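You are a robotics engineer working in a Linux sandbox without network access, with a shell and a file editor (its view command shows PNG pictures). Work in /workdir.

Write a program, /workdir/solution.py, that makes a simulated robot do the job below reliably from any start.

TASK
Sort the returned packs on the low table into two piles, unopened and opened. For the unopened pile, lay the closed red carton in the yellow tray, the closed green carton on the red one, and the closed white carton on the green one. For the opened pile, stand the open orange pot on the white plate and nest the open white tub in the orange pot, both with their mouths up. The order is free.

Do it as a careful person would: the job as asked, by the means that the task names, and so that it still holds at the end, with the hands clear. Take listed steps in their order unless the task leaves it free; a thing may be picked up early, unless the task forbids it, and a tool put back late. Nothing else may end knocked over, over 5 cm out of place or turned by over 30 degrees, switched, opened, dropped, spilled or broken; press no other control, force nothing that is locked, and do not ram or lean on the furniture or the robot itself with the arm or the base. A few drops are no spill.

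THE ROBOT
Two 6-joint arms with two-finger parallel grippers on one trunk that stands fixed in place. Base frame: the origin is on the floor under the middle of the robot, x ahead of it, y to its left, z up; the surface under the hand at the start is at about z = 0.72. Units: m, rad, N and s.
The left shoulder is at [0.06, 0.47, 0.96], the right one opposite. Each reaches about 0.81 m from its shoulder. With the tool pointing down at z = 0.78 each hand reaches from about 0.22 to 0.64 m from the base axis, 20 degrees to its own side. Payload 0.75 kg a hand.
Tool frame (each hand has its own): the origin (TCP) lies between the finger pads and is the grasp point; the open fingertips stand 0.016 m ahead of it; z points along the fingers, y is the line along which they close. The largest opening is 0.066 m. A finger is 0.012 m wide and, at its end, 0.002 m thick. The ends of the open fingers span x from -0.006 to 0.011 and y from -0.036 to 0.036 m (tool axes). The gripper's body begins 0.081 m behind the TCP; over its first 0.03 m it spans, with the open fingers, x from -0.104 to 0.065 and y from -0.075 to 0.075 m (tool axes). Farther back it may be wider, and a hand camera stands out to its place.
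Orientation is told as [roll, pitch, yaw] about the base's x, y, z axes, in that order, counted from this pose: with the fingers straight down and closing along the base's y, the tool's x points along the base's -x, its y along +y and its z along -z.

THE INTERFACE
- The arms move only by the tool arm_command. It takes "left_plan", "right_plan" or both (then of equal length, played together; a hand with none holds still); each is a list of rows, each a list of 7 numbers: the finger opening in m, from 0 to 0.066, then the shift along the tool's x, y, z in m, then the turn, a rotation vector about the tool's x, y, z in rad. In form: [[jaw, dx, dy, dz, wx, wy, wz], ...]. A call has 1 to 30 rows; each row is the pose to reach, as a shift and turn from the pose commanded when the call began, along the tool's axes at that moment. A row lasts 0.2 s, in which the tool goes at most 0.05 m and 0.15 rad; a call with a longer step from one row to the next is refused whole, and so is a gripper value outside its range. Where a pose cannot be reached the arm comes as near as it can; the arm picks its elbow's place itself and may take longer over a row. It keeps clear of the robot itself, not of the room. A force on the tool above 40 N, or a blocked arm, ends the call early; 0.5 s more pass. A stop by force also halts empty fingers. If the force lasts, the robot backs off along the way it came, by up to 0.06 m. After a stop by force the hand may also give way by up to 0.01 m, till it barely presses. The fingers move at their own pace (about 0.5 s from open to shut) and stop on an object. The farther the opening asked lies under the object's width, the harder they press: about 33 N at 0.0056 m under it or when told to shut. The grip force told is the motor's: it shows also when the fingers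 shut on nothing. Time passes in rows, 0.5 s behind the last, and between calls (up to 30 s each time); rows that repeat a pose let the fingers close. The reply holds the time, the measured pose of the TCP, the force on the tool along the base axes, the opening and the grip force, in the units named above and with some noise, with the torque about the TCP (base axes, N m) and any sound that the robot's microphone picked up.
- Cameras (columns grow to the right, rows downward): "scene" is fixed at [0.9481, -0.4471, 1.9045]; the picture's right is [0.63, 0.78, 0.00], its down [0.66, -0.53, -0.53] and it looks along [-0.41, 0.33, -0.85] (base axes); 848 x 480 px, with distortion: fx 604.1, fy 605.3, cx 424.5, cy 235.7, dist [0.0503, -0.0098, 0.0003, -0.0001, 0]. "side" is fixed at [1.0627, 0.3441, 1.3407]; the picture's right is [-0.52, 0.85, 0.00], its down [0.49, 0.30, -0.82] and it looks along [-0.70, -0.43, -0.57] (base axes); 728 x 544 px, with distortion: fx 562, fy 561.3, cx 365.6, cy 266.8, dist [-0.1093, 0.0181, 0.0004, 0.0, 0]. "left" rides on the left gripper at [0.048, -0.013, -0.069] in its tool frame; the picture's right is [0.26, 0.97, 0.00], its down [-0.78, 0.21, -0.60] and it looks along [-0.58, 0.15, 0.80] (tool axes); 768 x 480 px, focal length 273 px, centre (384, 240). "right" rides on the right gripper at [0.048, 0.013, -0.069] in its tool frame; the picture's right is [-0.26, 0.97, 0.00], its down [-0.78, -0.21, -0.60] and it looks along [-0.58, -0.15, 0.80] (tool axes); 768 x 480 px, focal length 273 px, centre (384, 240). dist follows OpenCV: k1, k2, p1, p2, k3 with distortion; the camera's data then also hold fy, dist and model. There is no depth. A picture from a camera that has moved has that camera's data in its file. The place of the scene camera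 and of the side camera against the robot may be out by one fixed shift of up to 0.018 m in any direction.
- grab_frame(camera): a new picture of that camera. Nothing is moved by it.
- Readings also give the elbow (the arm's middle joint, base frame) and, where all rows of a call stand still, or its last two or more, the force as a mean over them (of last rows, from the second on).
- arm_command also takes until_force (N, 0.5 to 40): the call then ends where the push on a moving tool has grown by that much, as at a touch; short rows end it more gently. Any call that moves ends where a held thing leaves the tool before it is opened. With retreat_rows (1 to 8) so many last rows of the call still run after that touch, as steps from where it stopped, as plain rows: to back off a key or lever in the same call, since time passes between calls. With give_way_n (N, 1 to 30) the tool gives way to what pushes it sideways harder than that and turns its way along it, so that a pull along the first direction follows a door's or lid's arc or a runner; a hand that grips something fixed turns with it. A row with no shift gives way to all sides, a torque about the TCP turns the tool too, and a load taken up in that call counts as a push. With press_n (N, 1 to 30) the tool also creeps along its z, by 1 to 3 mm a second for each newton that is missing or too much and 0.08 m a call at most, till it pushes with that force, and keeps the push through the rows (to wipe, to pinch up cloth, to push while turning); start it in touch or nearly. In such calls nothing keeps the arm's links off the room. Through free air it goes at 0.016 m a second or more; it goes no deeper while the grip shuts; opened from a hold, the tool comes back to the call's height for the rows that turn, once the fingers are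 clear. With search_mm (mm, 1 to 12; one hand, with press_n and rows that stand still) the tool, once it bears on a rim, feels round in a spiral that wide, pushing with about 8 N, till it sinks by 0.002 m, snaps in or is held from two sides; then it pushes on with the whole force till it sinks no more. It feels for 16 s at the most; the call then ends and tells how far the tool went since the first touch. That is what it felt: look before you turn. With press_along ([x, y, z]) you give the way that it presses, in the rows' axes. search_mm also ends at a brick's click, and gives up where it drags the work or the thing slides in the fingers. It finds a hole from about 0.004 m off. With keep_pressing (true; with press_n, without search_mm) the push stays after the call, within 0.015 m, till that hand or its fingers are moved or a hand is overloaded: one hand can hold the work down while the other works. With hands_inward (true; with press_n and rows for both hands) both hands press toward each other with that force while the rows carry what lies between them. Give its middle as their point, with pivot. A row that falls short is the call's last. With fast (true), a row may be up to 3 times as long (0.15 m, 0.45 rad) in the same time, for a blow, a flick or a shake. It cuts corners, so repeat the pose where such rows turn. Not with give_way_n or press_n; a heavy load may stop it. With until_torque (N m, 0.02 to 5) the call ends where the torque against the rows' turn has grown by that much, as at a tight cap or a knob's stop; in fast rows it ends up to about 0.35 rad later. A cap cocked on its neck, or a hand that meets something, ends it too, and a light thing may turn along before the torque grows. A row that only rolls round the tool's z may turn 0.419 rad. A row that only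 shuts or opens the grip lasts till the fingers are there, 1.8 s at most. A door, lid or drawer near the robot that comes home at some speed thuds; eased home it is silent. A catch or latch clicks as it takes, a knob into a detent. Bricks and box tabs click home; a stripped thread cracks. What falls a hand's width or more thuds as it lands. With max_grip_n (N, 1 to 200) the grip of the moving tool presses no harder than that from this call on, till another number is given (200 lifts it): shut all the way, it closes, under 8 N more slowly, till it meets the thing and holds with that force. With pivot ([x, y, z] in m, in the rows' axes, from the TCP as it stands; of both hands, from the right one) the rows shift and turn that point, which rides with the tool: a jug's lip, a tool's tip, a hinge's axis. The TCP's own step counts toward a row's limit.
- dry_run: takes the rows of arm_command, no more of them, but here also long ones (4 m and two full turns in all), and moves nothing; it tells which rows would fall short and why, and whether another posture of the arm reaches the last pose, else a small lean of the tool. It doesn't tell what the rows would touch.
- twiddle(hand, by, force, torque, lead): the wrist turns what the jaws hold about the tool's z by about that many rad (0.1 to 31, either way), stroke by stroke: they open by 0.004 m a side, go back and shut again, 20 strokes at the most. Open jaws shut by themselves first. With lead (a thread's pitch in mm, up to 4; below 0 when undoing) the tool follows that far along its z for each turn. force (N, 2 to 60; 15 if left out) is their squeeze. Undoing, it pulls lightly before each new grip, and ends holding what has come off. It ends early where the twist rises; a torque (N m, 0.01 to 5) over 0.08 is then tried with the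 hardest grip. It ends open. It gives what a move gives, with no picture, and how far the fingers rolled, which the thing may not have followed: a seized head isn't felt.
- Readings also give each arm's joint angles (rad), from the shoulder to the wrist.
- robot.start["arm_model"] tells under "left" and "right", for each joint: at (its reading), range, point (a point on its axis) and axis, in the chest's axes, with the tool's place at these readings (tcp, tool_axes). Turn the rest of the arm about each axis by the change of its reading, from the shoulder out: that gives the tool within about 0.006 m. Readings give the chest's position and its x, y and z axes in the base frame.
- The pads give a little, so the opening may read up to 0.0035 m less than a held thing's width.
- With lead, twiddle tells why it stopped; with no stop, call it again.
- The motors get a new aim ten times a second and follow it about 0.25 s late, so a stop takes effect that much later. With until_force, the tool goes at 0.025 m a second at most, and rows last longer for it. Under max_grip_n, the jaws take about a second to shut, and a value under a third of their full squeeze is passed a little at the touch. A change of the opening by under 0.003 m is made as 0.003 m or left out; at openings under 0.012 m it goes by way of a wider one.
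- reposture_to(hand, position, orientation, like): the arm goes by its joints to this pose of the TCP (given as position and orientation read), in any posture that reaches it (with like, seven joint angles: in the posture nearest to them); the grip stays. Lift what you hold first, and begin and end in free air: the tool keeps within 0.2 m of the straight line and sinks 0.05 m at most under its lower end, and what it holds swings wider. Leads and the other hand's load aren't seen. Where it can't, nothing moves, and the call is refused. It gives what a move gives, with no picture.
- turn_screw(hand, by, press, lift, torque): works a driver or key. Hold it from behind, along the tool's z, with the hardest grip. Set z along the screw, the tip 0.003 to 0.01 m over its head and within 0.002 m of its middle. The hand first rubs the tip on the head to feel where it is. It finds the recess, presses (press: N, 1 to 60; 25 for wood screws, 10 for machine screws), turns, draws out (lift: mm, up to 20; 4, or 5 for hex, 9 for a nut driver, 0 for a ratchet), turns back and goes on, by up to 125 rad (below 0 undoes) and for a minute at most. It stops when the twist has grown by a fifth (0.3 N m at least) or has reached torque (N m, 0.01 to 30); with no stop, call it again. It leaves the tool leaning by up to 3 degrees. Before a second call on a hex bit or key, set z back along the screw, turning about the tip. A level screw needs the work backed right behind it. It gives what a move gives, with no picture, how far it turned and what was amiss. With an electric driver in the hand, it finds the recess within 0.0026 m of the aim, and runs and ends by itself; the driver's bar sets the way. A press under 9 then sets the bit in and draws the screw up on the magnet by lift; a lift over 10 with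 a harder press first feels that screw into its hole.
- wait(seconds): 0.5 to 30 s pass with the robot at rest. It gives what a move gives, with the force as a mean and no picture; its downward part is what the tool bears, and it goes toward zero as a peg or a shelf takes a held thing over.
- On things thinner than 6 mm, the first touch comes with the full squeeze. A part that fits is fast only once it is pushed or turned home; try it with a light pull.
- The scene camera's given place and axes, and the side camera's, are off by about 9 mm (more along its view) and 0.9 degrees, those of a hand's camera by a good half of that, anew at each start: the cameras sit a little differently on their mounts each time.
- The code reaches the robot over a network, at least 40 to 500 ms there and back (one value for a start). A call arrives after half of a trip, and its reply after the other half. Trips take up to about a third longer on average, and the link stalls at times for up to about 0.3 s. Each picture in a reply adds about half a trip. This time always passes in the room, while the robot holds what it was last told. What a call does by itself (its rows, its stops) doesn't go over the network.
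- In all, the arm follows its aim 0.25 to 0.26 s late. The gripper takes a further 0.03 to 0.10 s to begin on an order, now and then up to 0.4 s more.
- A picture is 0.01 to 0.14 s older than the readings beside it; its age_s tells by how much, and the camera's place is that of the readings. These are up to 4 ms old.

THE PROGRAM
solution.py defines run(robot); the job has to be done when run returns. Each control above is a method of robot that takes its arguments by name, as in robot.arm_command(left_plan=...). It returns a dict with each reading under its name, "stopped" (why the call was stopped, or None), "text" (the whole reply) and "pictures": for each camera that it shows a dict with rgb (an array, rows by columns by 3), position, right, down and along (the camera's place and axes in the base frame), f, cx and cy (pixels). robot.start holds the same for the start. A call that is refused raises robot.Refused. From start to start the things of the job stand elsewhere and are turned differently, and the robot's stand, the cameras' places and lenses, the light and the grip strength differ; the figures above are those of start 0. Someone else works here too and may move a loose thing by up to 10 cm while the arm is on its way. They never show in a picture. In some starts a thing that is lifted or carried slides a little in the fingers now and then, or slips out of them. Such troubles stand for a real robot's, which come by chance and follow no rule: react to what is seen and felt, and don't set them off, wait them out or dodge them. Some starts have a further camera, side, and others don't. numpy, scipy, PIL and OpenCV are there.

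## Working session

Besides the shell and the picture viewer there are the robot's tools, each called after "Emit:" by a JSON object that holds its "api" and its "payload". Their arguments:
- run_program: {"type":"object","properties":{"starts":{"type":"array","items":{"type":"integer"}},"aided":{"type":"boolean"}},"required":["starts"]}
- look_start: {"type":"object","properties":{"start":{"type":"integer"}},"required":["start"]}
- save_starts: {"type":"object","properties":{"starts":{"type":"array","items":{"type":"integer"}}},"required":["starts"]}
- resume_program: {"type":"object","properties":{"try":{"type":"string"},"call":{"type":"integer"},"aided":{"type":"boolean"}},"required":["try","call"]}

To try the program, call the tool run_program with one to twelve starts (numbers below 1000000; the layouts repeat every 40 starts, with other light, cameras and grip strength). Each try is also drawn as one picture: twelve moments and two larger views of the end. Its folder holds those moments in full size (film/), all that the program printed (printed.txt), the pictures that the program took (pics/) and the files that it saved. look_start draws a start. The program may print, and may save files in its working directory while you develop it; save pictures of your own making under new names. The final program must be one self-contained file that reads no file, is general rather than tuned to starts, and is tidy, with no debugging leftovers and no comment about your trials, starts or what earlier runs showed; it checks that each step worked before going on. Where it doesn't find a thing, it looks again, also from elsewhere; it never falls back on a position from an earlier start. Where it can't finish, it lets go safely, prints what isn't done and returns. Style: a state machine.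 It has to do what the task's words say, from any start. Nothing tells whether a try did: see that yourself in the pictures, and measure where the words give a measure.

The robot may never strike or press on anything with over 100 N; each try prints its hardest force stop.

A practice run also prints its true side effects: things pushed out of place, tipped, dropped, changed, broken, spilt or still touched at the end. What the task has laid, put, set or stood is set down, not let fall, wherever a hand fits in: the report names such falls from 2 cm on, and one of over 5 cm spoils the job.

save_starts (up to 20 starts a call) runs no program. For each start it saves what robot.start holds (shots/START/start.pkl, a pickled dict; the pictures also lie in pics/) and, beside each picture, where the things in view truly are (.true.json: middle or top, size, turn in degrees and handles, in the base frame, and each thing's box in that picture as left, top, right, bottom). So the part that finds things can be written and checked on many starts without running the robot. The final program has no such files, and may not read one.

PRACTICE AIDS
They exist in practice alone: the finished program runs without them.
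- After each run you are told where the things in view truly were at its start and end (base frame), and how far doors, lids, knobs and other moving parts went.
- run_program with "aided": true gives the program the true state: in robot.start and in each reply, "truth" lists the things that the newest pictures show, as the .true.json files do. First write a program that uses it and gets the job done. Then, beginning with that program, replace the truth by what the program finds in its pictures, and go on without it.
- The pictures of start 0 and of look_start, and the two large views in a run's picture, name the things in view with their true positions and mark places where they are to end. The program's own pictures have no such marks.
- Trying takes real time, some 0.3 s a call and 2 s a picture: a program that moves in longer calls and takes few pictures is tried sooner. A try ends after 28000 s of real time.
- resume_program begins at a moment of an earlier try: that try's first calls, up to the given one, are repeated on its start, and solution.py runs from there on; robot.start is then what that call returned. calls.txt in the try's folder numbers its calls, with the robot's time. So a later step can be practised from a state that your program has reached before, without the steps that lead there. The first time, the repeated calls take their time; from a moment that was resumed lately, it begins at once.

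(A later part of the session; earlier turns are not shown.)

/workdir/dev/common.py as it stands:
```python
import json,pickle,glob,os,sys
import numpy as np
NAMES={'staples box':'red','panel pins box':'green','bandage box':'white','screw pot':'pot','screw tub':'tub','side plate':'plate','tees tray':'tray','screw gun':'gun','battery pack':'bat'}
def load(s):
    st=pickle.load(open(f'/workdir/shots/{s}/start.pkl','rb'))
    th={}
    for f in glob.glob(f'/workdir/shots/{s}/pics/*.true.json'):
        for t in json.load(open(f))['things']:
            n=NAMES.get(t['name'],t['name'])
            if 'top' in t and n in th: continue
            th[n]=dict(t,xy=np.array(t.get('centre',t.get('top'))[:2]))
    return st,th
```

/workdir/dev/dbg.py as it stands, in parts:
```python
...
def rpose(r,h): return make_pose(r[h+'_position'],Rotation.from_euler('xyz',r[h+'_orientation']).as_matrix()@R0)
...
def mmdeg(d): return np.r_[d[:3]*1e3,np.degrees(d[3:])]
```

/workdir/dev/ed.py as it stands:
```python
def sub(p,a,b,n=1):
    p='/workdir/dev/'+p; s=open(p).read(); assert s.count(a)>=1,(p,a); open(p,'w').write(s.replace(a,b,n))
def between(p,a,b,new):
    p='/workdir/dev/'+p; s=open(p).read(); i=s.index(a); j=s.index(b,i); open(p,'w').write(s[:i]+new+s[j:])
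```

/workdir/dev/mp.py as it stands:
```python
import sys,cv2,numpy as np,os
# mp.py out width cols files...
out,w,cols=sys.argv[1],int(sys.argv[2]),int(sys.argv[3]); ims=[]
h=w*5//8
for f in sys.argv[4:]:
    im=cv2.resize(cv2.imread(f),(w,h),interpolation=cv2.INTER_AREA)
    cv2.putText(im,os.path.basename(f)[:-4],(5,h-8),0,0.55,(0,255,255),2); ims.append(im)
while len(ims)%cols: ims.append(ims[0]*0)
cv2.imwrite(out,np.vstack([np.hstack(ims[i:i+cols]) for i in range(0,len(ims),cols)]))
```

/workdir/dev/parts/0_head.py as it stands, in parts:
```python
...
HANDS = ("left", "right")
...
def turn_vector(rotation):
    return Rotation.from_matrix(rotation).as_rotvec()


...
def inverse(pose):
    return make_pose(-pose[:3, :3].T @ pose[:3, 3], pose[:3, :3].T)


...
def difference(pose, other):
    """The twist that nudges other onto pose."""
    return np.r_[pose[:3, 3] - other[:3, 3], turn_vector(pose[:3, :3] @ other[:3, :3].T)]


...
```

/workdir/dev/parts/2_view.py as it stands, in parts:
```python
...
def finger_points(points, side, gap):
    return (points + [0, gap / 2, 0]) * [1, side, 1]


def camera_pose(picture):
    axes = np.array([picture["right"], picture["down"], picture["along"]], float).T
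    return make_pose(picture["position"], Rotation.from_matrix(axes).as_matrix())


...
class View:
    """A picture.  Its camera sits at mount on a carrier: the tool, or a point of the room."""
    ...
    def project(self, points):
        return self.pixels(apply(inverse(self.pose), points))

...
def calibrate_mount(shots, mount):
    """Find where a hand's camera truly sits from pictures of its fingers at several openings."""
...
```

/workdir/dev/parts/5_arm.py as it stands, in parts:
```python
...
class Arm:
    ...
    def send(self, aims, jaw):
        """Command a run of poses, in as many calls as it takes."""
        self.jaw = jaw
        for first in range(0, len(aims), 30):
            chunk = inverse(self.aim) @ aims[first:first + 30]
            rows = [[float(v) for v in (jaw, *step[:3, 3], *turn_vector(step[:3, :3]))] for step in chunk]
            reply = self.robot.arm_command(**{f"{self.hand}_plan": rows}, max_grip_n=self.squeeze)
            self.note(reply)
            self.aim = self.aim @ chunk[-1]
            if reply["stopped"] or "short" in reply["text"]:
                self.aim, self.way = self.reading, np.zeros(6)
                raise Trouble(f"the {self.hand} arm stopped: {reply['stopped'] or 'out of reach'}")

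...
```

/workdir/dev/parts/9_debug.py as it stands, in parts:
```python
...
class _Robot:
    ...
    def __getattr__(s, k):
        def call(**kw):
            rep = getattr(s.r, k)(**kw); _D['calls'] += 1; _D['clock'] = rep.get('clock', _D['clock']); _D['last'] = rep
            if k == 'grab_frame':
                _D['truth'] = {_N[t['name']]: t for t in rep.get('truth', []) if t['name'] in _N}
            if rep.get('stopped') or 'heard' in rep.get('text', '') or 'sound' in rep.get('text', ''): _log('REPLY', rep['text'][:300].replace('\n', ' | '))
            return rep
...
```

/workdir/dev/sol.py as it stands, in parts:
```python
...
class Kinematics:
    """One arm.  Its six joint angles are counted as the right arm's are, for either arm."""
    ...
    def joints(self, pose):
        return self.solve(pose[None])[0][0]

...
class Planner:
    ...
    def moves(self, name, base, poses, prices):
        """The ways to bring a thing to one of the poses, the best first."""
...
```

Emit:
{"api": "run_program", "payload": {"starts": [31], "aided": true}}

```text
start 31: the program ran to its end; ended at 492 s after 318 calls; force stops 1, the hardest at 40 N; side effects: staples box is still touched; picture: runs/005_start31/film.png
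truly, at the start (base frame, m): staples box middle [0.382, 0.169, 0.735], turned 116.0 degrees; tees tray top [0.56, 0.097, 0.723], turned -1.0 degrees; panel pins box middle [0.288, 0.009, 0.74], turned 72.0 degrees; bandage box middle [0.418, 0.061, 0.75], turned -48.0 degrees; screw pot middle [0.34, -0.118, 0.75], turned 94.0 degrees; side plate top [0.522, -0.137, 0.726], turned 5.0 degrees; screw tub middle [0.298, -0.253, 0.755], turned -118.0 degrees; screw pot top [0.34, -0.118, 0.724], turned 94.0 degrees; screw gun middle [0.299, 0.35, 0.877], turned 95.0 degrees; screw gun direction switch middle [0.307, 0.331, 0.894], slid to 0.0 (shut 0.0, open 0.012); screw gun trigger middle [0.299, 0.35, 0.883], slid to -0.0 (shut 0.0, open 0.006); side plate middle [0.522, -0.137, 0.73], turned 5.0 degrees; battery pack middle [0.3, 0.34, 0.749], turned 95.0 degrees; screw gun chuck middle [0.287, 0.487, 0.93], turned to 0.0 degrees (shut 0.0, open 360.0); tees tray middle [0.56, 0.097, 0.742], turned -1.0 degrees
truly, at the end (base frame, m): staples box middle [0.565, 0.118, 0.767], turned 20.0 degrees; tees tray top [0.56, 0.097, 0.723], turned -1.0 degrees; panel pins box middle [0.288, 0.009, 0.74], turned 72.0 degrees; bandage box middle [0.418, 0.061, 0.75], turned -48.0 degrees; screw pot middle [0.523, -0.133, 0.756], turned 50.0 degrees; side plate top [0.522, -0.137, 0.726], turned 5.0 degrees; screw tub middle [0.524, -0.132, 0.765], turned -172.0 degrees; screw pot top [0.523, -0.133, 0.73], turned 50.0 degrees; tees tray middle [0.56, 0.097, 0.742], turned -1.0 degrees; side plate middle [0.522, -0.137, 0.73], turned 5.0 degrees; battery pack middle [0.3, 0.34, 0.749], turned 95.0 degrees; screw gun direction switch middle [0.307, 0.331, 0.894],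 slid to 0.0 (shut 0.0, open 0.012); screw gun middle [0.299, 0.35, 0.877], turned 95.0 degrees; screw gun trigger middle [0.299, 0.35, 0.883], slid to -0.0 (shut 0.0, open 0.006)
truly, parts that move: screw gun direction switch slides from 0 (shut) to 12 (open) mm: 0 at the start, 0 to 0 on the way, 0 at the end; screw gun trigger slides from 0 (shut) to 6 (open) mm: -0 at the start, -0 to -0 on the way, -0 at the end; screw gun chuck turns from 0 (shut) to 360 (open) degrees: 0 at the start, 0 to 0 on the way, 0 at the end
SET_DOWN: the orange pot met something 0.015 m over its place
SET_DOWN: the right arm stopped: stopped in row 5 (right hand): the force on the tool passed its limit at 40 N (the readings are from after the stop); the commanded pose is now the measured one
SET_DOWN: the white tub met something 0.087 m over its place
CARRY: the right arm stopped: out of reach
APPROACH: the red carton isn't where it was
SET_DOWN: the red carton met something 0.038 m over its place
RECOVER: row 10 steps farther than a row can; nothing moved
CARRY: row 9 steps farther than a row can; nothing moved
CARRY: row 9 steps farther than a row can; nothing moved
CARRY: row 9 steps farther than a row can; nothing moved
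CARRY: row 9 steps farther than a row can; nothing moved
CARRY: row 9 steps farther than a row can; nothing moved
CARRY: row 9 steps farther than a row can; nothing moved
CARRY: row 9 steps farther than a row can; nothing moved
FINISH: row 9 steps farther than a row can; nothing moved
FINISH: row 10 steps farther than a row can; nothing moved
Not done: red carton on the yellow tray; green carton on the red carton; white carton on the green carton
```

```bash
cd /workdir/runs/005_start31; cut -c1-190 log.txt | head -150
```

```text
[  2 0s] SURVEY (real 3)
[  5 5s]   jaw 0.030 gap 0.0300
[  7 7s]   jaw 0.066 gap 0.0660
[ 10 11s]   jaw 0.030 gap 0.0300
[ 12 14s]   jaw 0.066 gap 0.0660
[ 13 14s]   #1 scene: 
[ 13 14s]   find tray (0.87, array([567.5,  79.6, 720. ]), 0.045)
[ 13 14s]   find pot (0.8, array([ 351.5, -132.1,  720. ]), 0.06)
[ 13 14s]   find red (0.82, array([389.5, 153.1, 720. ]), 0.03)
[ 13 14s]   find green (0.89, array([299.3,  -6.6, 720. ]), 0.04)
[ 13 14s]   find plate (0.99, array([ 531.2, -149.6,  720. ]), 0.02)
[ 13 14s]   find tub (0.91, array([ 309.2, -266.9,  720. ]), 0.07)
[ 13 14s]   find white (0.89, array([426.1,  45.6, 720. ]), 0.06)
[ 13 14s]   #2 scene: tra 0.87/1.0 pot 0.78/1.0 red 0.82/1.0[7,-14,,0] gre 0.89/1.0[10,-14,,0] pla 0.98/1.0[9,-11,,0] tub 0.89/1.0[11,-13,,0] whi 0.89/1.0[7,-14,,0]
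[ 14 14s]   #3 left: tra 0.76/1.0 pot 0.82/1.0 red 0.85/1.0[3,-2,0] gre 0.81/1.0[4,-2,0] pla 0.99/0.3[4,1,0] tub 0.94/0.8[5,0,0] whi 0.88/1.0[4,-2,0]
[ 15 14s]   #4 right: tra 0.84/0.6 pot 0.91/0.4 pla 0.99/0.8[2,-1,0] tub 0.97/0.3[2,0,0] whi 0.92/0.7[2,-2,0]
[ 16 14s]   #5 side: tra 0.71/1.0 pot 0.83/1.0 red 0.86/1.0[3,-2,0] gre 0.93/1.0[3,-2,0] pla 0.99/1.0[2,-1,0] tub 0.88/1.0[2,0,0] whi 0.94/1.0[3,-2,0]
[ 16 14s]   drill (array([301.4, 345.4]), 96)
[ 16 14s] REVIEW (real 61)
[ 19 43s]   #6 scene: tra 0.87/1.0 pot 0.78/1.0 red 0.81/1.0[2,-3,0] gre 0.89/1.0[3,-1,0] pla 0.98/1.0 tub 0.90/1.0[2,0,0] whi 0.92/1.0[2,-2,0]
[ 20 43s]   #7 side: tra 0.66/1.0 pot 0.83/1.0 red 0.87/1.0[3,-2,0] gre 0.93/1.0[3,-2,0] pla 0.99/1.0 tub 0.88/1.0[2,0,0] whi 0.95/1.0[2,-2,0]
[ 21 43s]   #8 left: tra 0.73/1.0 pot 0.79/0.4 red 0.83/0.9[1,-1,0] pla 0.90/0.9 tub 0.92/0.2[2,1,0] whi 0.91/0.9[1,-1,0]
[ 22 43s]   #9 right: tra 0.76/1.0 pot 0.75/1.0 gre 0.87/0.7[2,-1,0] pla 0.97/1.0 tub 0.93/0.7[1,1,0] whi 0.94/0.7[0,-1,0]
[ 22 43s]   drill (array([300.7, 345.8]), 97)
[ 22 43s] CHOOSE (real 89)
[ 22 43s]   MOVE pot->plate right lean 5 skew 0 at [ 34.3 -34.3  48. ] jaw 0.028 slant 0.0 price 0.0/0.0
[ 22 43s] APPROACH (real 91) err [ 1.6  2.  -4.1 -0.6 -0.8  1.8]
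[ 23 54s]   jaw 0.028 gap 0.0280
[ 25 57s]   #10 right: tra 0.67/0.3[-1,-3,0] pot 0.92/0.8 gre 0.82/0.7[2,-1,0] pla 0.99/0.6[-1,0,0] tub 0.99/0.2[1,1,0]
[ 27 60s]   #11 right: tra 0.76/0.3[-1,-3,0] pot 0.94/0.6 gre 0.70/0.8[2,-1,0] pla 0.99/0.7[-1,0,0]
[ 30 65s]   settle off 1.0
[ 31 65s]   #12 right: tra 0.78/0.4[-1,-3,0] pot 0.90/0.5 gre 0.64/0.3[2,-1,0] pla 0.99/0.6[-1,-1,0]
[ 31 65s] GRASP (real 115) err [ 0.6 -0.2 -3.4 -0.6 -0.7  2.1]
[ 40 79s]   feel short 0.0 left [ 0.3 -1.2 -0.1  0.1  0.   0. ]
[ 41 79s]   #13 right: tra 0.84/0.4[-1,-3,0] pot 0.93/0.4 pla 0.98/0.5[-1,-1,0]
[ 42 82s]   jaw 0.000 gap 0.0022
[ 42 82s] LIFT (real 135) err [ 0.6 -0.4 -2.8 -0.6 -0.6  2. ]
[ 43 83s]   settle off 2.0
[ 44 83s]   #14 right: pla 0.99/0.2[-1,-1,0] pot* 0.79/0.3
[ 44 83s]   held 0.79 gap 0.0018 vs plan [-0.9  3.4 -1.4  1.2  0.1 -0.5] tilt 1.2
[ 44 83s] CARRY (real 140) err [ 0.7 -0.3 -2.8 -0.6 -0.6  2. ]
[ 47 88s]   #15 right: pla 0.99/0.4[-1,-1,0] pot* 0.79/0.3
[ 48 88s]   #16 right: pla 1.00/0.4[-1,-1,0] pot* 0.82/0.3
[ 48 88s]   held 0.82 gap 0.0018 vs plan [-0.2  3.1 -1.9  2.1 -0.2 -0.5] tilt 0.9
[ 49 92s] ALIGN (real 157) err [ 0.7 -0.8 -3.6 -0.8 -0.3  2. ]
[ 51 95s]   settle off 1.0
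[ 52 95s]   #17 right: pla 1.00/0.2[0,-1,0] pot* 0.69/0.3
[ 52 95s]   held 0.69 gap 0.0018 vs plan [-0.5  3.  -1.4  1.5 -0.5 -0.5] tilt 0.6
[ 53 95s]   #18 right: pla 1.00/0.2[0,-1,0] pot* 0.69/0.3
[ 54 95s]   #19 scene: tra 0.83/1.0[-1,-3,0] red 0.82/1.0[-1,-1,0] gre 0.87/1.0[1,0,0] pla 0.98/0.7[-1,0,0] tub 0.93/0.3[0,0,0] whi 0.91/1.0[-1,-1,0] pot* 0.76/0.6
[ 58 103s]   settle off 0.3
[ 59 103s]   #20 right: pla 0.98/0.2[-1,0,0] pot* 0.74/0.4
[ 59 103s]   held 0.74 gap 0.0018 vs plan [-3.8  2.2  0.   1.1  0.3 -0.6] tilt 0.1
[ 60 103s]   #21 right: pla 0.99/0.2[-1,0,0] pot* 0.77/0.4
[ 61 103s]   #22 scene: tra 0.85/1.0[-1,-3,0] red 0.80/1.0[-1,-1,0] gre 0.89/1.0[1,0,0] pla 0.98/0.7[-1,1,0] tub 0.92/0.4[0,0,0] whi 0.92/1.0[-1,-1,0] pot* 0.82/0.6
[ 61 103s] SET_DOWN (real 188) err [ 1.7 -0.3 -6.3 -1.1  0.2  1.9]
[ 71 121s]   feel short 14.6 left [ -4.1  -1.5 -14.6  -0.6   1.1   0. ]
[ 71 121s] TROUBLE Trouble('the orange pot met something 0.015 m over its place')
[ 71 121s] RECOVER (real 217) err [ 1.7 -0.3 -6.3 -1.2  0.2  1.9]
[ 73 123s]   #23 scene: tra 0.85/1.0[-1,-3,0] red 0.81/1.0[-1,-2,0] gre 0.89/1.0[1,-1,0] pla 0.98/0.7[-1,0,0] tub 0.92/0.3[0,0,0] whi 0.92/1.0[-1,-1,0] pot* 0.80/0.5
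[ 74 123s]   #24 side: tra 0.66/1.0[0,-3,0] red 0.86/1.0[0,-2,0] gre 0.91/1.0[1,-1,0] pla 0.99/0.9[0,0,0] tub 0.89/1.0[1,0,0] whi 0.94/1.0[0,-1,0] pot* 0.54/0.9
[ 75 123s]   #25 left: tra 0.69/1.0[0,-4,0] red 0.80/0.9[0,-2,0] pla 0.91/0.7[0,0,0] tub 0.86/0.3[1,0,1] whi 0.91/0.9[0,-2,0] pot* 0.76/1.0
[ 76 123s]   #26 right: pla 0.83/0.2[0,0,0] pot* 0.68/0.4
[ 76 123s] CARRY (real 233) err [-0.2 -1.3 -9.4 -1.5 -0.3  2.1]
[ 78 130s]   #27 right: pla 0.98/0.4[0,0,0] pot* 0.63/0.4
[ 79 130s]   #28 right: pla 0.99/0.4[0,0,0] pot* 0.61/0.4
[ 79 130s]   held 0.61 gap 0.0018 vs plan [-2.   2.4  2.8  0.9  0.3 -0.8] tilt 0.3
[ 80 134s] ALIGN (real 246) err [ 0.  -0.2 -7.4 -1.4 -0.5  2.1]
[ 83 138s]   settle off 1.1
[ 84 138s]   #29 right: pla 0.99/0.2[0,0,0] pot* 0.70/0.4
[ 84 138s]   held 0.70 gap 0.0018 vs plan [-2.5  2.3  2.2  0.7  1.  -0.8] tilt 0.6
[ 85 138s]   #30 right: pla 1.00/0.2[0,0,0] pot* 0.69/0.4
[ 86 138s]   #31 scene: tra 0.85/1.0[0,-4,0] red 0.80/1.0[0,-2,0] gre 0.88/1.0[1,-1,0] pla 0.98/0.7[0,0,0] tub 0.93/0.3[1,-1,1] whi 0.93/1.0[-1,-2,0] pot* 0.81/0.6
[ 86 138s] SET_DOWN (real 258) err [ 0.6 -0.9 -7.4 -1.3 -0.4  2.1]
[ 90 148s] REPLY clock: 147.5 | left_position: [0.3426, 0.547, 1.1168] | left_orientation: [-0.028, -0.384, -1.208] | left_ft_force: [0.1, -0.3, -0.6] | left_ft_torque: [0.03, -0.01, -0.02] 
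[ 90 148s] TROUBLE Trouble('the right arm stopped: stopped in row 5 (right hand): the force on the tool passed its limit at 40 N (the readings are from after the stop); the commanded pose is
[ 90 148s] RECOVER (real 268) err [-0.1 -1.4 -7.3 -1.  -0.1  2.2]
[ 92 150s]   #32 scene: tra 0.84/1.0[0,-4,0] red 0.79/1.0[-1,-2,0] gre 0.89/1.0[1,-1,0] pla 0.98/0.7[0,0,0] tub 0.93/0.3[1,-1,1] whi 0.92/1.0[-1,-2,0] pot* 0.62/0.5
[ 93 150s]   #33 side: tra 0.67/1.0[0,-4,0] red 0.86/1.0[0,-2,0] gre 0.91/1.0[1,-1,0] pla 0.99/0.8[0,0,0] tub 0.89/1.0[1,-1,1] whi 0.94/1.0[0,-2,0] pot* 0.31/0.9
[ 94 150s]   #34 left: tra 0.70/1.0[0,-4,0] red 0.84/0.9[0,-2,0] pla 0.92/0.7[0,0,0] tub 0.90/0.3[1,-1,1] whi 0.92/0.9[0,-2,0] pot* 0.70/1.0
[ 95 150s]   #35 right: pla 0.99/0.2[0,0,0] pot* 0.65/0.4
[ 95 150s] CARRY (real 283) err [ 0.6 -1.  -8.3 -1.4 -0.5  2.1]
[ 97 157s]   #36 right: pla 0.99/0.4[0,0,0] pot* 0.65/0.4
[ 98 157s]   #37 right: pla 0.99/0.4[0,0,0] pot* 0.66/0.4
[ 98 157s]   held 0.66 gap 0.0018 vs plan [-2.4  2.1  2.4  1.2  1.  -0.6] tilt 0.8
[ 99 161s] ALIGN (real 296) err [ 0.1 -0.3 -7.  -1.3 -0.5  2.1]
[101 164s]   settle off 0.9
[102 164s]   #38 right: pla 1.00/0.2[0,0,0] pot* 0.67/0.4
[102 164s]   held 0.67 gap 0.0018 vs plan [-2.8  2.2  2.4  0.9  1.  -0.7] tilt 0.1
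[103 164s]   #39 right: pla 0.99/0.2[0,0,0] pot* 0.66/0.4
[104 164s]   #40 scene: tra 0.85/1.0[0,-4,0] red 0.82/1.0[0,-2,0] gre 0.88/1.0[1,-1,0] pla 0.98/0.7[0,0,0] tub 0.93/0.3[1,-1,1] whi 0.92/1.0[-1,-2,0] pot* 0.58/0.6
[104 164s] SET_DOWN (real 306) err [ 0.5 -0.6 -6.7 -1.2 -0.4  2.1]
[114 181s]   feel short 11.5 left [ -4.   -0.7 -11.5  -0.7   0.7   0.3]
[114 181s] RELEASE (real 330) err [ 0.4 -0.6 -6.7 -1.3 -0.4  2.1]
[115 183s]   jaw 0.016 gap 0.0158
[117 185s]   settle off 2.9
[119 190s]   jaw 0.066 gap 0.0660
[120 190s]   #41 right: tra 0.46/0.1[-1,-5,0] pla 0.98/0.5[-2,-1,0] pot 0.95/0.9
[120 190s] REVIEW (real 341) err [-1.2 -0.8 -1.8 -0.6 -0.3  2.1]
[122 194s]   #42 scene: tra 0.87/1.0 red 0.81/1.0[-2,-3,0] gre 0.88/1.0[0,-2,0] pla 0.98/1.0 tub 0.88/1.0[-1,-2,1] whi 0.92/1.0[-2,-3,1] pot 0.65/1.0
[123 194s]   #43 side: tra 0.68/1.0 red 0.87/1.0[-2,-3,0] gre 0.92/1.0[-1,-2,0] pla 0.99/1.0 tub 0.89/1.0[-1,-1,1] whi 0.95/1.0[-2,-3,1] pot 0.65/1.0
[124 194s]   #44 left: tra 0.71/1.0 red 0.83/0.9[-2,-3,0] pla 0.91/0.7 tub 0.93/0.3[-1,-1,1] whi 0.92/0.9[-2,-3,1] pot 0.74/1.0
[125 194s]   #45 right: tra 0.82/1.0 gre 0.89/0.7[0,-2,0] pla 0.94/0.9 tub 0.92/0.6[-1,-1,1] whi 0.94/0.7[-2,-2,1] pot 0.71/1.0
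[125 194s]   drill (array([297.2, 346.9]), 96)
[125 194s] CHOOSE (real 357) err [ 0.1 -0.7 -3.9 -0.6 -0.8  1.8]
[125 194s]   MOVE tub->pot right lean 5 skew 0 at [ 30.1 -30.1  64. ] jaw 0.028 slant 0.0 price 0.0/0.1
[125 194s] APPROACH (real 358) err [ 0.1 -0.7 -3.9 -0.6 -0.8  1.8]
[126 204s]   jaw 0.028 gap 0.0280
[128 207s]   #46 right: tra 0.67/0.2 pla 0.98/0.2[-2,-2,0] tub 0.97/1.0[-1,-1,1] pot 0.84/0.9
[130 209s]   #47 right: pla 0.93/0.2[-2,-2,0] tub 0.97/0.9[-1,-1,1] pot 0.91/0.7
[132 213s]   settle off 0.6
[133 213s]   #48 right: pla 0.99/0.2[-2,-2,0] tub 0.97/0.7[-1,-1,1] pot 0.89/0.8
[133 213s] GRASP (real 378) err [-0.4 -1.  -1.8 -0.5 -0.4  2.2]
[142 226s]   feel short 0.0 left [ 0.6 -0.2  0.1 -0.2 -0.1 -0.5]
[143 226s]   #49 right: pla 0.91/0.2[-3,-2,0] tub 0.95/0.6[-1,-1,1] pot 0.87/0.8
[144 229s]   jaw 0.000 gap 0.0037
[144 229s] LIFT (real 398) err [-0.4 -1.  -1.6 -0.6 -0.2  2.3]
[145 230s]   settle off 0.8
[146 230s]   #50 right: tub* 0.94/0.5[-1,-1,0]
[146 230s]   held 0.94 gap 0.0035 vs plan [-0.6  1.3  0.7  1.4  1.9 -0. ] tilt 2.1
[146 230s] CARRY (real 402) err [-0.4 -1.  -1.8 -0.6 -0.2  2.3]
[149 237s]   #51 right: pla 0.99/0.3[-3,-2,0] pot 0.94/0.6 tub* 0.95/0.5[0,0,-1]
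[150 237s]   #52 right: pla 0.99/0.3[-3,-2,0] pot 0.94/0.6 tub* 0.95/0.5[-1,0,-1]
[150 237s]   held 0.95 gap 0.0035 vs plan [-0.3  1.4  0.1  1.7  2.7 -0. ] tilt 1.2
[151 241s] ALIGN (real 422) err [-0.4  1.  -2.3 -1.1  0.2  2. ]
[157 249s]   settle off 2.5
[158 249s]   #53 right: pla 0.99/0.2[-2,-2,0] pot 0.97/0.2 tub* 0.96/0.5[-1,-1,-1]
[158 249s]   held 0.96 gap 0.0035 vs plan [-0.2  1.2  0.2  2.   2.7 -0. ] tilt 0.9
[159 249s]   #54 right: pla 0.99/0.2[-2,-2,0] pot 0.98/0.2 tub* 0.96/0.5[-2,-1,-1]
[159 249s] SET_DOWN (real 437) err [-0.4  0.1 -2.4 -1.1  0.2  2. ]
[162 255s]   feel short 87.3 left [ -6.3  -0.8 -87.3   1.2  -1.6   0.8]
[162 255s] TROUBLE Trouble('the white tub met something 0.087 m over its place')
[162 255s] RECOVER (real 445) err [-0.4  0.1 -2.4 -1.1  0.2  2. ]
[164 256s]   #55 scene: tra 0.88/1.0[-1,-5,0] red 0.81/1.0[-2,-3,0] gre 0.88/1.0[0,-2,0] pla 0.97/0.7[-2,-2,0] whi 0.92/1.0[-2,-3,1] pot 0.65/0.8 tub* 0.57/0.6[-3,-1,0]
[165 256s]   #56 side: tra 0.70/1.0[-1,-5,0] red 0.86/1.0[-2,-3,0] gre 0.92/1.0[-1,-2,0] pla 0.99/0.8[-2,-1,0] whi 0.95/1.0[-2,-3,1] pot 0.57/0.8 tub* 0.83/0.9[-2,-1,0]
[166 256s]   #57 left: tra 0.71/1.0[-1,-5,0] red 0.83/1.0[-2,-3,0] pla 0.89/0.7[-2,-1,0] whi 0.92/0.9[-2,-3,1] pot 0.74/1.0 tub* 0.79/1.0[-2,-1,0]
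[167 256s]   #58 right: pla 0.99/0.2[-2,-2,0] pot 0.98/0.2 tub* 0.93/0.5[-2,0,0]
[167 256s] CARRY (real 459) err [-1.2  0.1 -1.9 -0.7 -0.1  2. ]
[168 262s] TROUBLE Trouble('the right arm stopped: out of reach')
[168 262s] RECOVER (real 464) err [-1.5 -0.1 -1.5 -0.2  0.3  1.9]
[169 262s]   #59 scene: tra 0.88/1.0[-1,-5,0] red 0.82/1.0[-2,-3,0] gre 0.88/1.0[0,-2,0] pla 0.97/0.8[-2,-1,0] whi 0.93/1.0[-2,-3,1] pot 0.59/0.9 tub* 0.41/0.3[-1,-1,0]
[170 262s]   #60 side: tra 0.68/1.0[-1,-5,0] red 0.87/1.0[-2,-3,0] gre 0.92/1.0[-1,-2,0] pla 0.99/0.9[-2,-1,0] whi 0.95/1.0[-2,-3,1] pot 0.66/1.0 tub* 0.84/0.9[-2,-2,1]
[171 262s]   #61 left: tra 0.72/1.0[-1,-5,0] red 0.83/0.9[-2,-3,0] pla 0.90/0.7[-2,-1,0] whi 0.92/0.9[-2,-3,1] pot 0.74/1.0 tub* 0.74/1.0[-2,-1,2]
[172 262s]   #62 right: tra 0.56/0.2[-1,-5,0] tub* 0.91/0.5[-2,-1,2]
[172 262s] CARRY (real 475) err [-2.  -0.6 -1.  -0.5  0.1  1.7]
[174 269s]   #63 right: pla 0.99/0.3[-2,-2,0] pot 0.94/0.5 tub* 0.90/0.5[-2,-1,0]
[175 269s]   #64 right: pla 0.99/0.3[-3,-2,0] pot 0.94/0.5 tub* 0.91/0.5[-2,-1,0]
[175 269s]   held 0.91 gap 0.0035 vs plan [0.5 2.5 0.  1.5 3.3 0. ] tilt 1.8
[176 273s] ALIGN (real 488) err [-1.   0.6 -1.9 -0.9 -0.1  1.9]
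[178 276s]   settle off 1.0
```

```bash
cd /workdir/dev && cat > mv.py <<'E'
from dbg import *
run,lo,hi=sys.argv[1],int(sys.argv[2]),int(sys.argv[3])
M=pickle.load(open(glob.glob(f'/workdir/runs/{run}*')[0]+'/moves.pkl','rb')); st,_=load(0); K={h:Kinematics(h,st) for h in HANDS}; last={}
np.set_printoptions(precision=0,suppress=True,linewidth=220,formatter={'float':lambda v:f'{v:4.0f}'})
for n,state,h,rows,aim,rd,pose,gap,F,ff in M:
    qa,qr=K[h].joints(aim),K[h].joints(rd)
    if lo<=n<=hi and h in last:
        print(n,state[:4],h[0],f'{rows:2d}','dcmd',(qa-last[h][0])*1e3,'dread',(qr-last[h][1])*1e3,'lead',(qa-qr)*1e3,'xyz',(aim-rd)[:3,3]*1e3,f'z{rd[2,3]*1e3:.1f}',np.array(F))
    last[h]=qa,qr
E
python mv.py 005 27 71; python mv.py 005 83 91;  python mv.py 005 151 168; sed -n 168p ../runs/005_start31/calls.txt
```

```text
28 appr r  5 dcmd [   1   88   33   10 -105   -7] dread [   2   84   18    5 -103    2] lead [   1   12    6   11   -2   -7] xyz [  -4   -1   -7] z821.8 [   3    3    7]
29 appr r  2 dcmd [   0    5    1    3   -2   -3] dread [   1   11    1    7    4   -2] lead [   0    7    5    7   -8   -8] xyz [  -2   -0   -4] z816.8 [  -9   -9    2]
30 appr r  2 dcmd [  -1  -38   -0   -8   -6   -1] dread [  -0   -5   -0   -6  -11   -8] lead [  -0  -26    6    5   -3   -1] xyz [   1    2   10] z819.4 [  12   11   -4]
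32 gras r  2 dcmd [  -0   42    1    1  -11    0] dread [   0    1    6   -2  -14    1] lead [  -1   15    1    7   -1   -3] xyz [  -2   -1   -7] z817.8 [   4    2    5]
33 gras r  3 dcmd [  -0   16  -14    8   -9   -0] dread [   0   21   -8    3   -1    3] lead [  -2   10   -5   12   -8   -6] xyz [   1    2   -3] z810.4 [ -11  -10    2]
34 gras r  2 dcmd [  -1    5   19    2  -18   -3] dread [  -0    3    9    2  -21    0] lead [  -2   13    5   11   -6  -10] xyz [  -2   -2   -7] z807.3 [   2    2    4]
35 gras r  3 dcmd [  -1   13  -14   -0   -8   -3] dread [  -0   14   -5    1   -3   -5] lead [  -3   11   -3   10  -10   -8] xyz [   1    1   -4] z802.2 [  -6   -7    4]
36 gras r  2 dcmd [  -1    9   16   -0  -15    6] dread [  -0    6   10   -1  -22    7] lead [  -3   14    3   11   -3   -9] xyz [  -2   -2   -7] z797.7 [   3    3    6]
37 gras r  2 dcmd [  -1   13  -17    1   -3   -9] dread [  -3   14   -4    5   -3  -13] lead [  -1   13  -10    8   -3   -5] xyz [   1    2   -3] z792.2 [ -12   -9    3]
38 gras r  2 dcmd [   2    9   -1   -7  -10   13] dread [  -1    7   -2   -1  -11    8] lead [   3   16  -10    2   -3   -0] xyz [   0    2   -5] z789.6 [  -7   -7    5]
39 gras r  3 dcmd [   3   13    0   -1  -10    0] dread [   1   17   -2   -2   -7    1] lead [   5   12   -7    3   -6   -1] xyz [  -0    3   -3] z782.8 [  -9  -10    5]
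40 gras r  2 dcmd [   2    7   14    6  -13   -0] dread [   5    8   -1   -1  -10    5] lead [   2   10    8   10   -8   -6] xyz [  -4   -1   -6] z779.5 [   4    2    6]
42 gras r  3 dcmd [   0    0   -0    0    0   -0] dread [  -1    0    4    7   -7    0] lead [   3   10    4    3   -2   -6] xyz [  -3   -1   -5] z778.5 [   8    6    7]
43 lift r  3 dcmd [  -0  -75  -18   -1   57    1] dread [  -0  -37   -9    3   53   -7] lead [   3  -28   -5   -0    2    2] xyz [   3    5   14] z796.6 [  -0   -1  -10]
45 carr r  3 dcmd [  -0  -41  -10   -1   51    1] dread [   0  -42   -6   -1   48    1] lead [   3  -27   -8   -0    4    3] xyz [   3    5   14] z816.3 [  -1   -3  -10]
46 carr r  8 dcmd [ -44  307 -681  -73  398  753] dread [ -40  270 -675  -79  398  755] lead [  -2   11  -14    7    4    1] xyz [   1    2   -2] z865.1 [ -18  -16   -1]
49 carr r  7 dcmd [-186   -6  169   25 -184 -187] dread [-185   -2  147   26 -172 -180] lead [  -3    6    7    6   -7   -7] xyz [  -1   -1   -6] z824.5 [   4    3    5]
50 alig r  2 dcmd [  -0  -35    8   -8   -3   -2] dread [  -3   -1   13    2   -8  -11] lead [   0  -28    3   -5   -2    2] xyz [   3    1   15] z821.3 [  12    9   -4]
51 alig r  2 dcmd [   7   -3  -16   -6   13   13] dread [   3   -1   -6   -7   10    6] lead [   4  -30   -7   -3    0    8] xyz [   4    5   19] z823.5 [  -4   -3   -8]
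55 alig r  2 dcmd [   8   -9   16    1   13   23] dread [   7   -5    4   -0    8   22] lead [   5  -33    5   -2    5    9] xyz [   0    3   17] z825.1 [  18   11   -7]
56 alig r  2 dcmd [   1   -3  -14    7    6   -0] dread [   2   -1   -6    3   18    8] lead [   3  -36   -2    2   -6    1] xyz [   4    5   20] z827.2 [   3    1   -6]
57 alig r  2 dcmd [  -1   -2   17    0  -19  -12] dread [   1   -3    5    1  -18   -9] lead [   1  -35    9    1   -7   -2] xyz [   2    2   17] z827.5 [  18   12   -5]
58 alig r  2 dcmd [  -6    0   -1   -1   14    1] dread [  -3   -1    3    0    3   -1] lead [  -2  -33    6    0    5    0] xyz [   2   -0   16] z827.5 [  18   12   -6]
62 set_ r  2 dcmd [   0   37    4    0  -17    1] dread [  -1   -1    2   -0  -10   -2] lead [  -1    5    8    1   -2    3] xyz [  -2   -2   -5] z827.8 [   5    4    5]
63 set_ r  4 dcmd [   1   11    6    2   -8    8] dread [  -1   11    4    1   -4    6] lead [   1    6    9    1   -6    5] xyz [  -3   -1   -6] z820.8 [   5    2    6]
64 set_ r  3 dcmd [   6    6    5    1  -13   -1] dread [   5    6    4   -1  -10    6] lead [   1    6   10    3   -9   -2] xyz [  -3   -0   -6] z816.4 [   3    0    5]
65 set_ r  3 dcmd [  -7    6    4    1  -12  -10] dread [  -3    9   -1    0   -8   -2] lead [  -3    3   16    4  -14  -10] xyz [  -2   -2   -6] z812.1 [   3    2    4]
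66 set_ r  2 dcmd [  -0    2    8    2  -13   -3] dread [  -2    1   11    9  -16  -14] lead [  -1    5   13   -3  -10    2] xyz [  -2   -3   -6] z808.9 [   4    4    4]
67 set_ r  3 dcmd [   6    8    0  -11   -5   17] dread [   4    3    5  -14  -10   20] lead [   1    9    9   -0   -6   -1] xyz [  -3   -1   -7] z806.0 [   4    2    6]
68 set_ r  3 dcmd [  -6   10  -14   11   -4  -10] dread [  -1    9   -1    9   -1   -8] lead [  -3   10   -3    2   -9   -3] xyz [   2   -1   -4] z801.3 [ -17  -10    5]
69 set_ r  3 dcmd [  -0    7   14   -6  -11    7] dread [  -1    1   -1    0   -7   -1] lead [  -3   15   11   -5  -13    5] xyz [  -2   -4  -11] z801.0 [  -3   -2   10]
70 set_ r  3 dcmd [   1   12    5   -2  -13    6] dread [   0    1    0   -6  -15   10] lead [  -2   26   15   -1  -10    1] xyz [  -5   -5  -18] z800.7 [   4    5   18]
71 set_ r  4 dcmd [   1   17    6    8   -5   -7] dread [  -1   -1    3    3   -6   -2] lead [  -1   44   19    4  -10   -4] xyz [ -10   -6  -29] z800.6 [  -8   -7   22]
83 alig r  2 dcmd [   0   14   -2    7   -4    2] dread [  -1   -1   -4    6   -3   -2] lead [  -1   -8    1    1    0    5] xyz [   4    2   14] z831.5 [   5    4   -4]
87 set_ r  2 dcmd [   0   69   10   -1   18    7] dread [   0   21    4    0   -3    7] lead [  -2   41    7   -0   21    5] xyz [  -3   -2   -5] z818.9 [   1    0    4]
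88 set_ r  3 dcmd [   0   28   -1   -2   24    8] dread [  -0    1    7    0    7   -1] lead [  -1   68   -1   -3   38   14] xyz [   0   -0    0] z815.9 [   6    3    2]
89 set_ r  4 dcmd [   3  113  -36   -7   87   18] dread [   4   31   -6   -4   23   12] lead [  -2  149  -32   -5  102   19] xyz [  -1   -1   -6] z800.5 [   2    1   11]
91 reco r  6 dcmd [  -0 -220   33   12 -135  -39] dread [  -3  -41  -10    6  -25  -19] lead [   2  -30   11    1   -8   -1] xyz [   1    2   13] z825.5 [  22   13   -5]
151 carr r  6 dcmd [-114 -237  531   21 -341 -112] dread [-117 -199  529   27 -345 -102] lead [  -5  -30    6    4   -1   -8] xyz [   2   -1   14] z876.3 [  21   14   -3]
152 alig r  2 dcmd [   6   -5  -24   -8   21   -6] dread [   1   -9   -3   -3   11  -10] lead [   1  -26  -15   -1   10   -3] xyz [   3    2   18] z881.8 [  -1   -2  -10]
153 alig r  2 dcmd [   2   37  -10   -1    3    9] dread [   4    1  -10   -3    5    3] lead [  -2   10  -15    2    8    2] xyz [   2    1   -1] z884.5 [ -15  -10   -3]
154 alig r  2 dcmd [  -6    4   11    6   -9    2] dread [  -5   -1    2    6   -4    1] lead [  -3   16   -5    2    3    2] xyz [   0   -1   -7] z884.8 [ -14   -9   -1]
155 alig r  2 dcmd [   7    6   -5   -8    6    0] dread [   5    1    1  -10   -2    8] lead [  -2   21  -11    4   12   -6] xyz [  -1   -1   -9] z884.1 [  -4   -3    1]
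156 alig r  2 dcmd [  -7    7  -11   10   22  -12] dread [  -5    4   -3   12   12  -17] lead [  -4   24  -19    2   23   -1] xyz [  -0   -2   -9] z882.5 [  -5   -3    2]
157 alig r  2 dcmd [   6    6  -19  -10    6   13] dread [  -0    6   -2   -3   -2    9] lead [   2   24  -35   -5   30    4] xyz [   1    1   -5] z879.9 [ -18  -13   -2]
160 set_ r  2 dcmd [   0   17  -35    0   35    2] dread [   2    6   -8   -3    2    2] lead [   0   35  -62   -2   63    3] xyz [   1   -0   -6] z879.2 [ -19  -13   -2]
161 set_ r  3 dcmd [  -1   31  -68    6   72    3] dread [   1   26  -38    4   37    1] lead [  -2   40  -92   -0   98    6] xyz [   0   -1   -5] z876.1 [ -19  -12   -3]
162 set_ r  4 dcmd [  -4   31 -167   -6  168    7] dread [  -4    0  -44   -8   38    7] lead [  -2   71 -216    1  229    5] xyz [   1   -1    4] z888.8 [  14   10    2]
163 reco r  2 dcmd [   5  278 -669    5  685    4] dread [   1   27 -118    7  146   -7] lead [   3  322 -767   -1  768   16] xyz [   2    2   -1] z908.8 [ -22  -15   -5]
168 262.5 s arm_command
```

```bash
cd /workdir/dev && python - <<'E'
from ed import *
sub('parts/5_arm.py','''            chunk = inverse(self.aim) @ aims[first:first + 30]
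            rows = [[float(v) for v in (jaw, *step[:3, 3], *turn_vector(step[:3, :3]))] for step in chunk]
''','''            chunk = aims[first:first + 30]
            rows = [[float(v) for v in (jaw, *step[:3, 3], *turn_vector(step[:3, :3]))]
                    for step in inverse(self.aim) @ chunk]
''')
sub('parts/5_arm.py','self.aim = self.aim @ chunk[-1]','self.aim = chunk[-1]')
sub('parts/9_debug.py',"if t['name'] in _N}","if t['name'] in _N and 'centre' in t}")
sub('parts/9_debug.py',"rep['text'][:300]","rep['text'][-300:]")
E
R=../runs/005_start31; python mp.py /tmp/a.jpg 768 2 $R/dbg_013.jpg $R/dbg_014.jpg $R/dbg_020.jpg $R/dbg_024.jpg; ls $R | grep -v dbg_; ls $R/pics | head -3
```

```text
calls.txt
film
film.png
log.txt
moves.pkl
pics
printed.txt
solution.py
000_left.json
000_left.png
000_right.json
```

View /tmp/a.jpg

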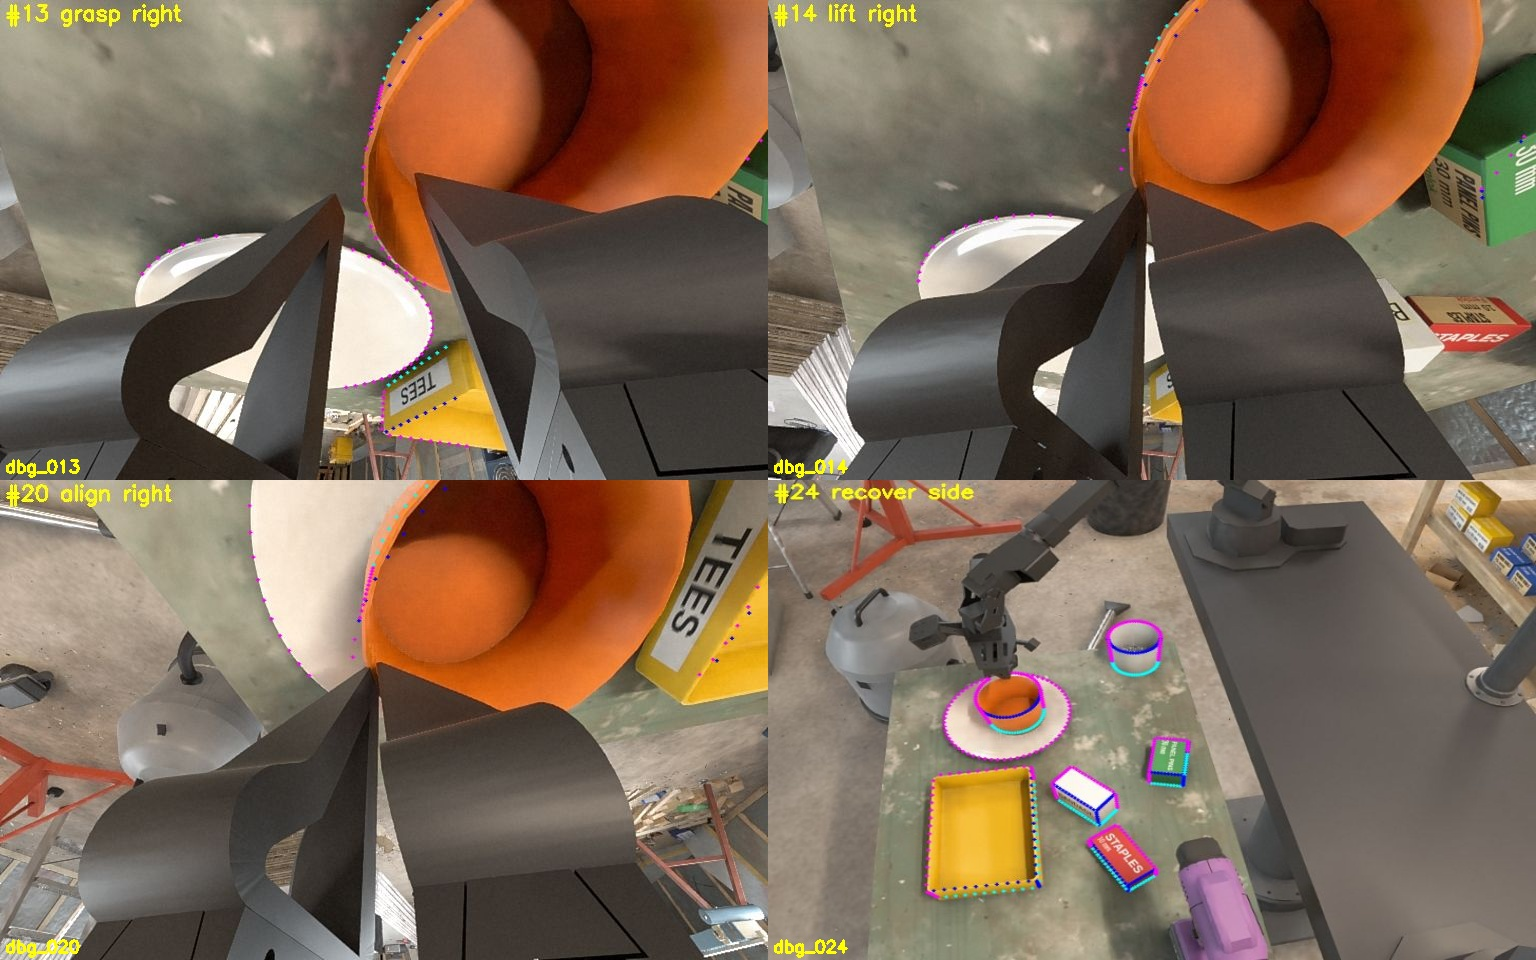

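```bash
cd /workdir/dev && R=../runs/005_start31; ls $R/pics | grep png | sed -n 1,32p | tr '\n' ' '; python mp.py /tmp/a.jpg 512 3 $R/dbg_014.jpg $R/dbg_015.jpg $R/dbg_017.jpg $R/dbg_038.jpg $R/dbg_050.jpg $R/dbg_063.jpg; python - <<'E'
from dbg import *
from PIL import Image
R='/workdir/runs/005_start31/pics/'
def pic(f):
    j=json.load(open(f.replace('.png','.json'))); j['rgb']=np.array(Image.open(f).convert('RGB')); return j
fs=sorted(glob.glob(R+'*right.png')); print(pic(fs[0]).keys())
st,_=load(31); nominal=inverse(rpose(st,'right'))@camera_pose(st['pictures']['right'])
M=calibrate_mount([(st['pictures']['right'],.066)],nominal); print(mmdeg(difference(M,nominal)))
v=View(st['pictures']['right'],np.eye(4),M)
from scipy.optimize import least_squares
for name,a,b in (('junction',(244,278),(509,228)),('arc top',(167,290),(544,222)),('arc mid',(105,325),(605,265)),('arc out',(79,390),(636,368)),('base',(83,440),(632,388)),('far',(0,478),(768,440))):
    r=least_squares(lambda p:np.r_[v.project(finger_points(p[None],-1,.0018))[0]-a,v.project(finger_points(p[None],1,.0018))[0]-b],[.01,.02,-.03])
    print(name,r.x*1e3,r.fun)
E
```

```text
000_left.png 000_right.png 000_scene.png 000_side.png 001_left.png 002_right.png 003_left.png 006_left.png 009_right.png 013_right.png 015_scene.png 016_left.png 018_right.png 019_side.png 024_scene.png 025_side.png 026_left.png 027_right.png 031_right.png 034_right.png 039_right.png 051_right.png 055_right.png 059_right.png 060_right.png 065_right.png 066_right.png 067_scene.png 073_right.png 074_right.png 075_scene.png 089_scene.png dict_keys(['position', 'right', 'down', 'along', 'f', 'cx', 'cy', 'age_s', 'rgb'])
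[-1.3  0.6 -1.6  0.1 -0.3 -0.2]
junction [ 10.2  29.3 -25.3] [ 0.4  1.8 -0.3 -1.6]
arc top [ 23.2  27.7 -41.5] [ 0.9  4.5 -0.7 -3.6]
arc mid [ 24.6  29.2 -50.5] [  2.9  16.3  -2.2 -12.2]
arc out [ 22.   27.  -58.9] [  3.7  28.4  -2.7 -20.6]
base [ 20.9  25.7 -61.1] [ 0.5  4.9 -0.4 -3.6]
far [ 21.7  30.7 -64.9] [ 1.2 15.1 -0.8 -9.7]
```

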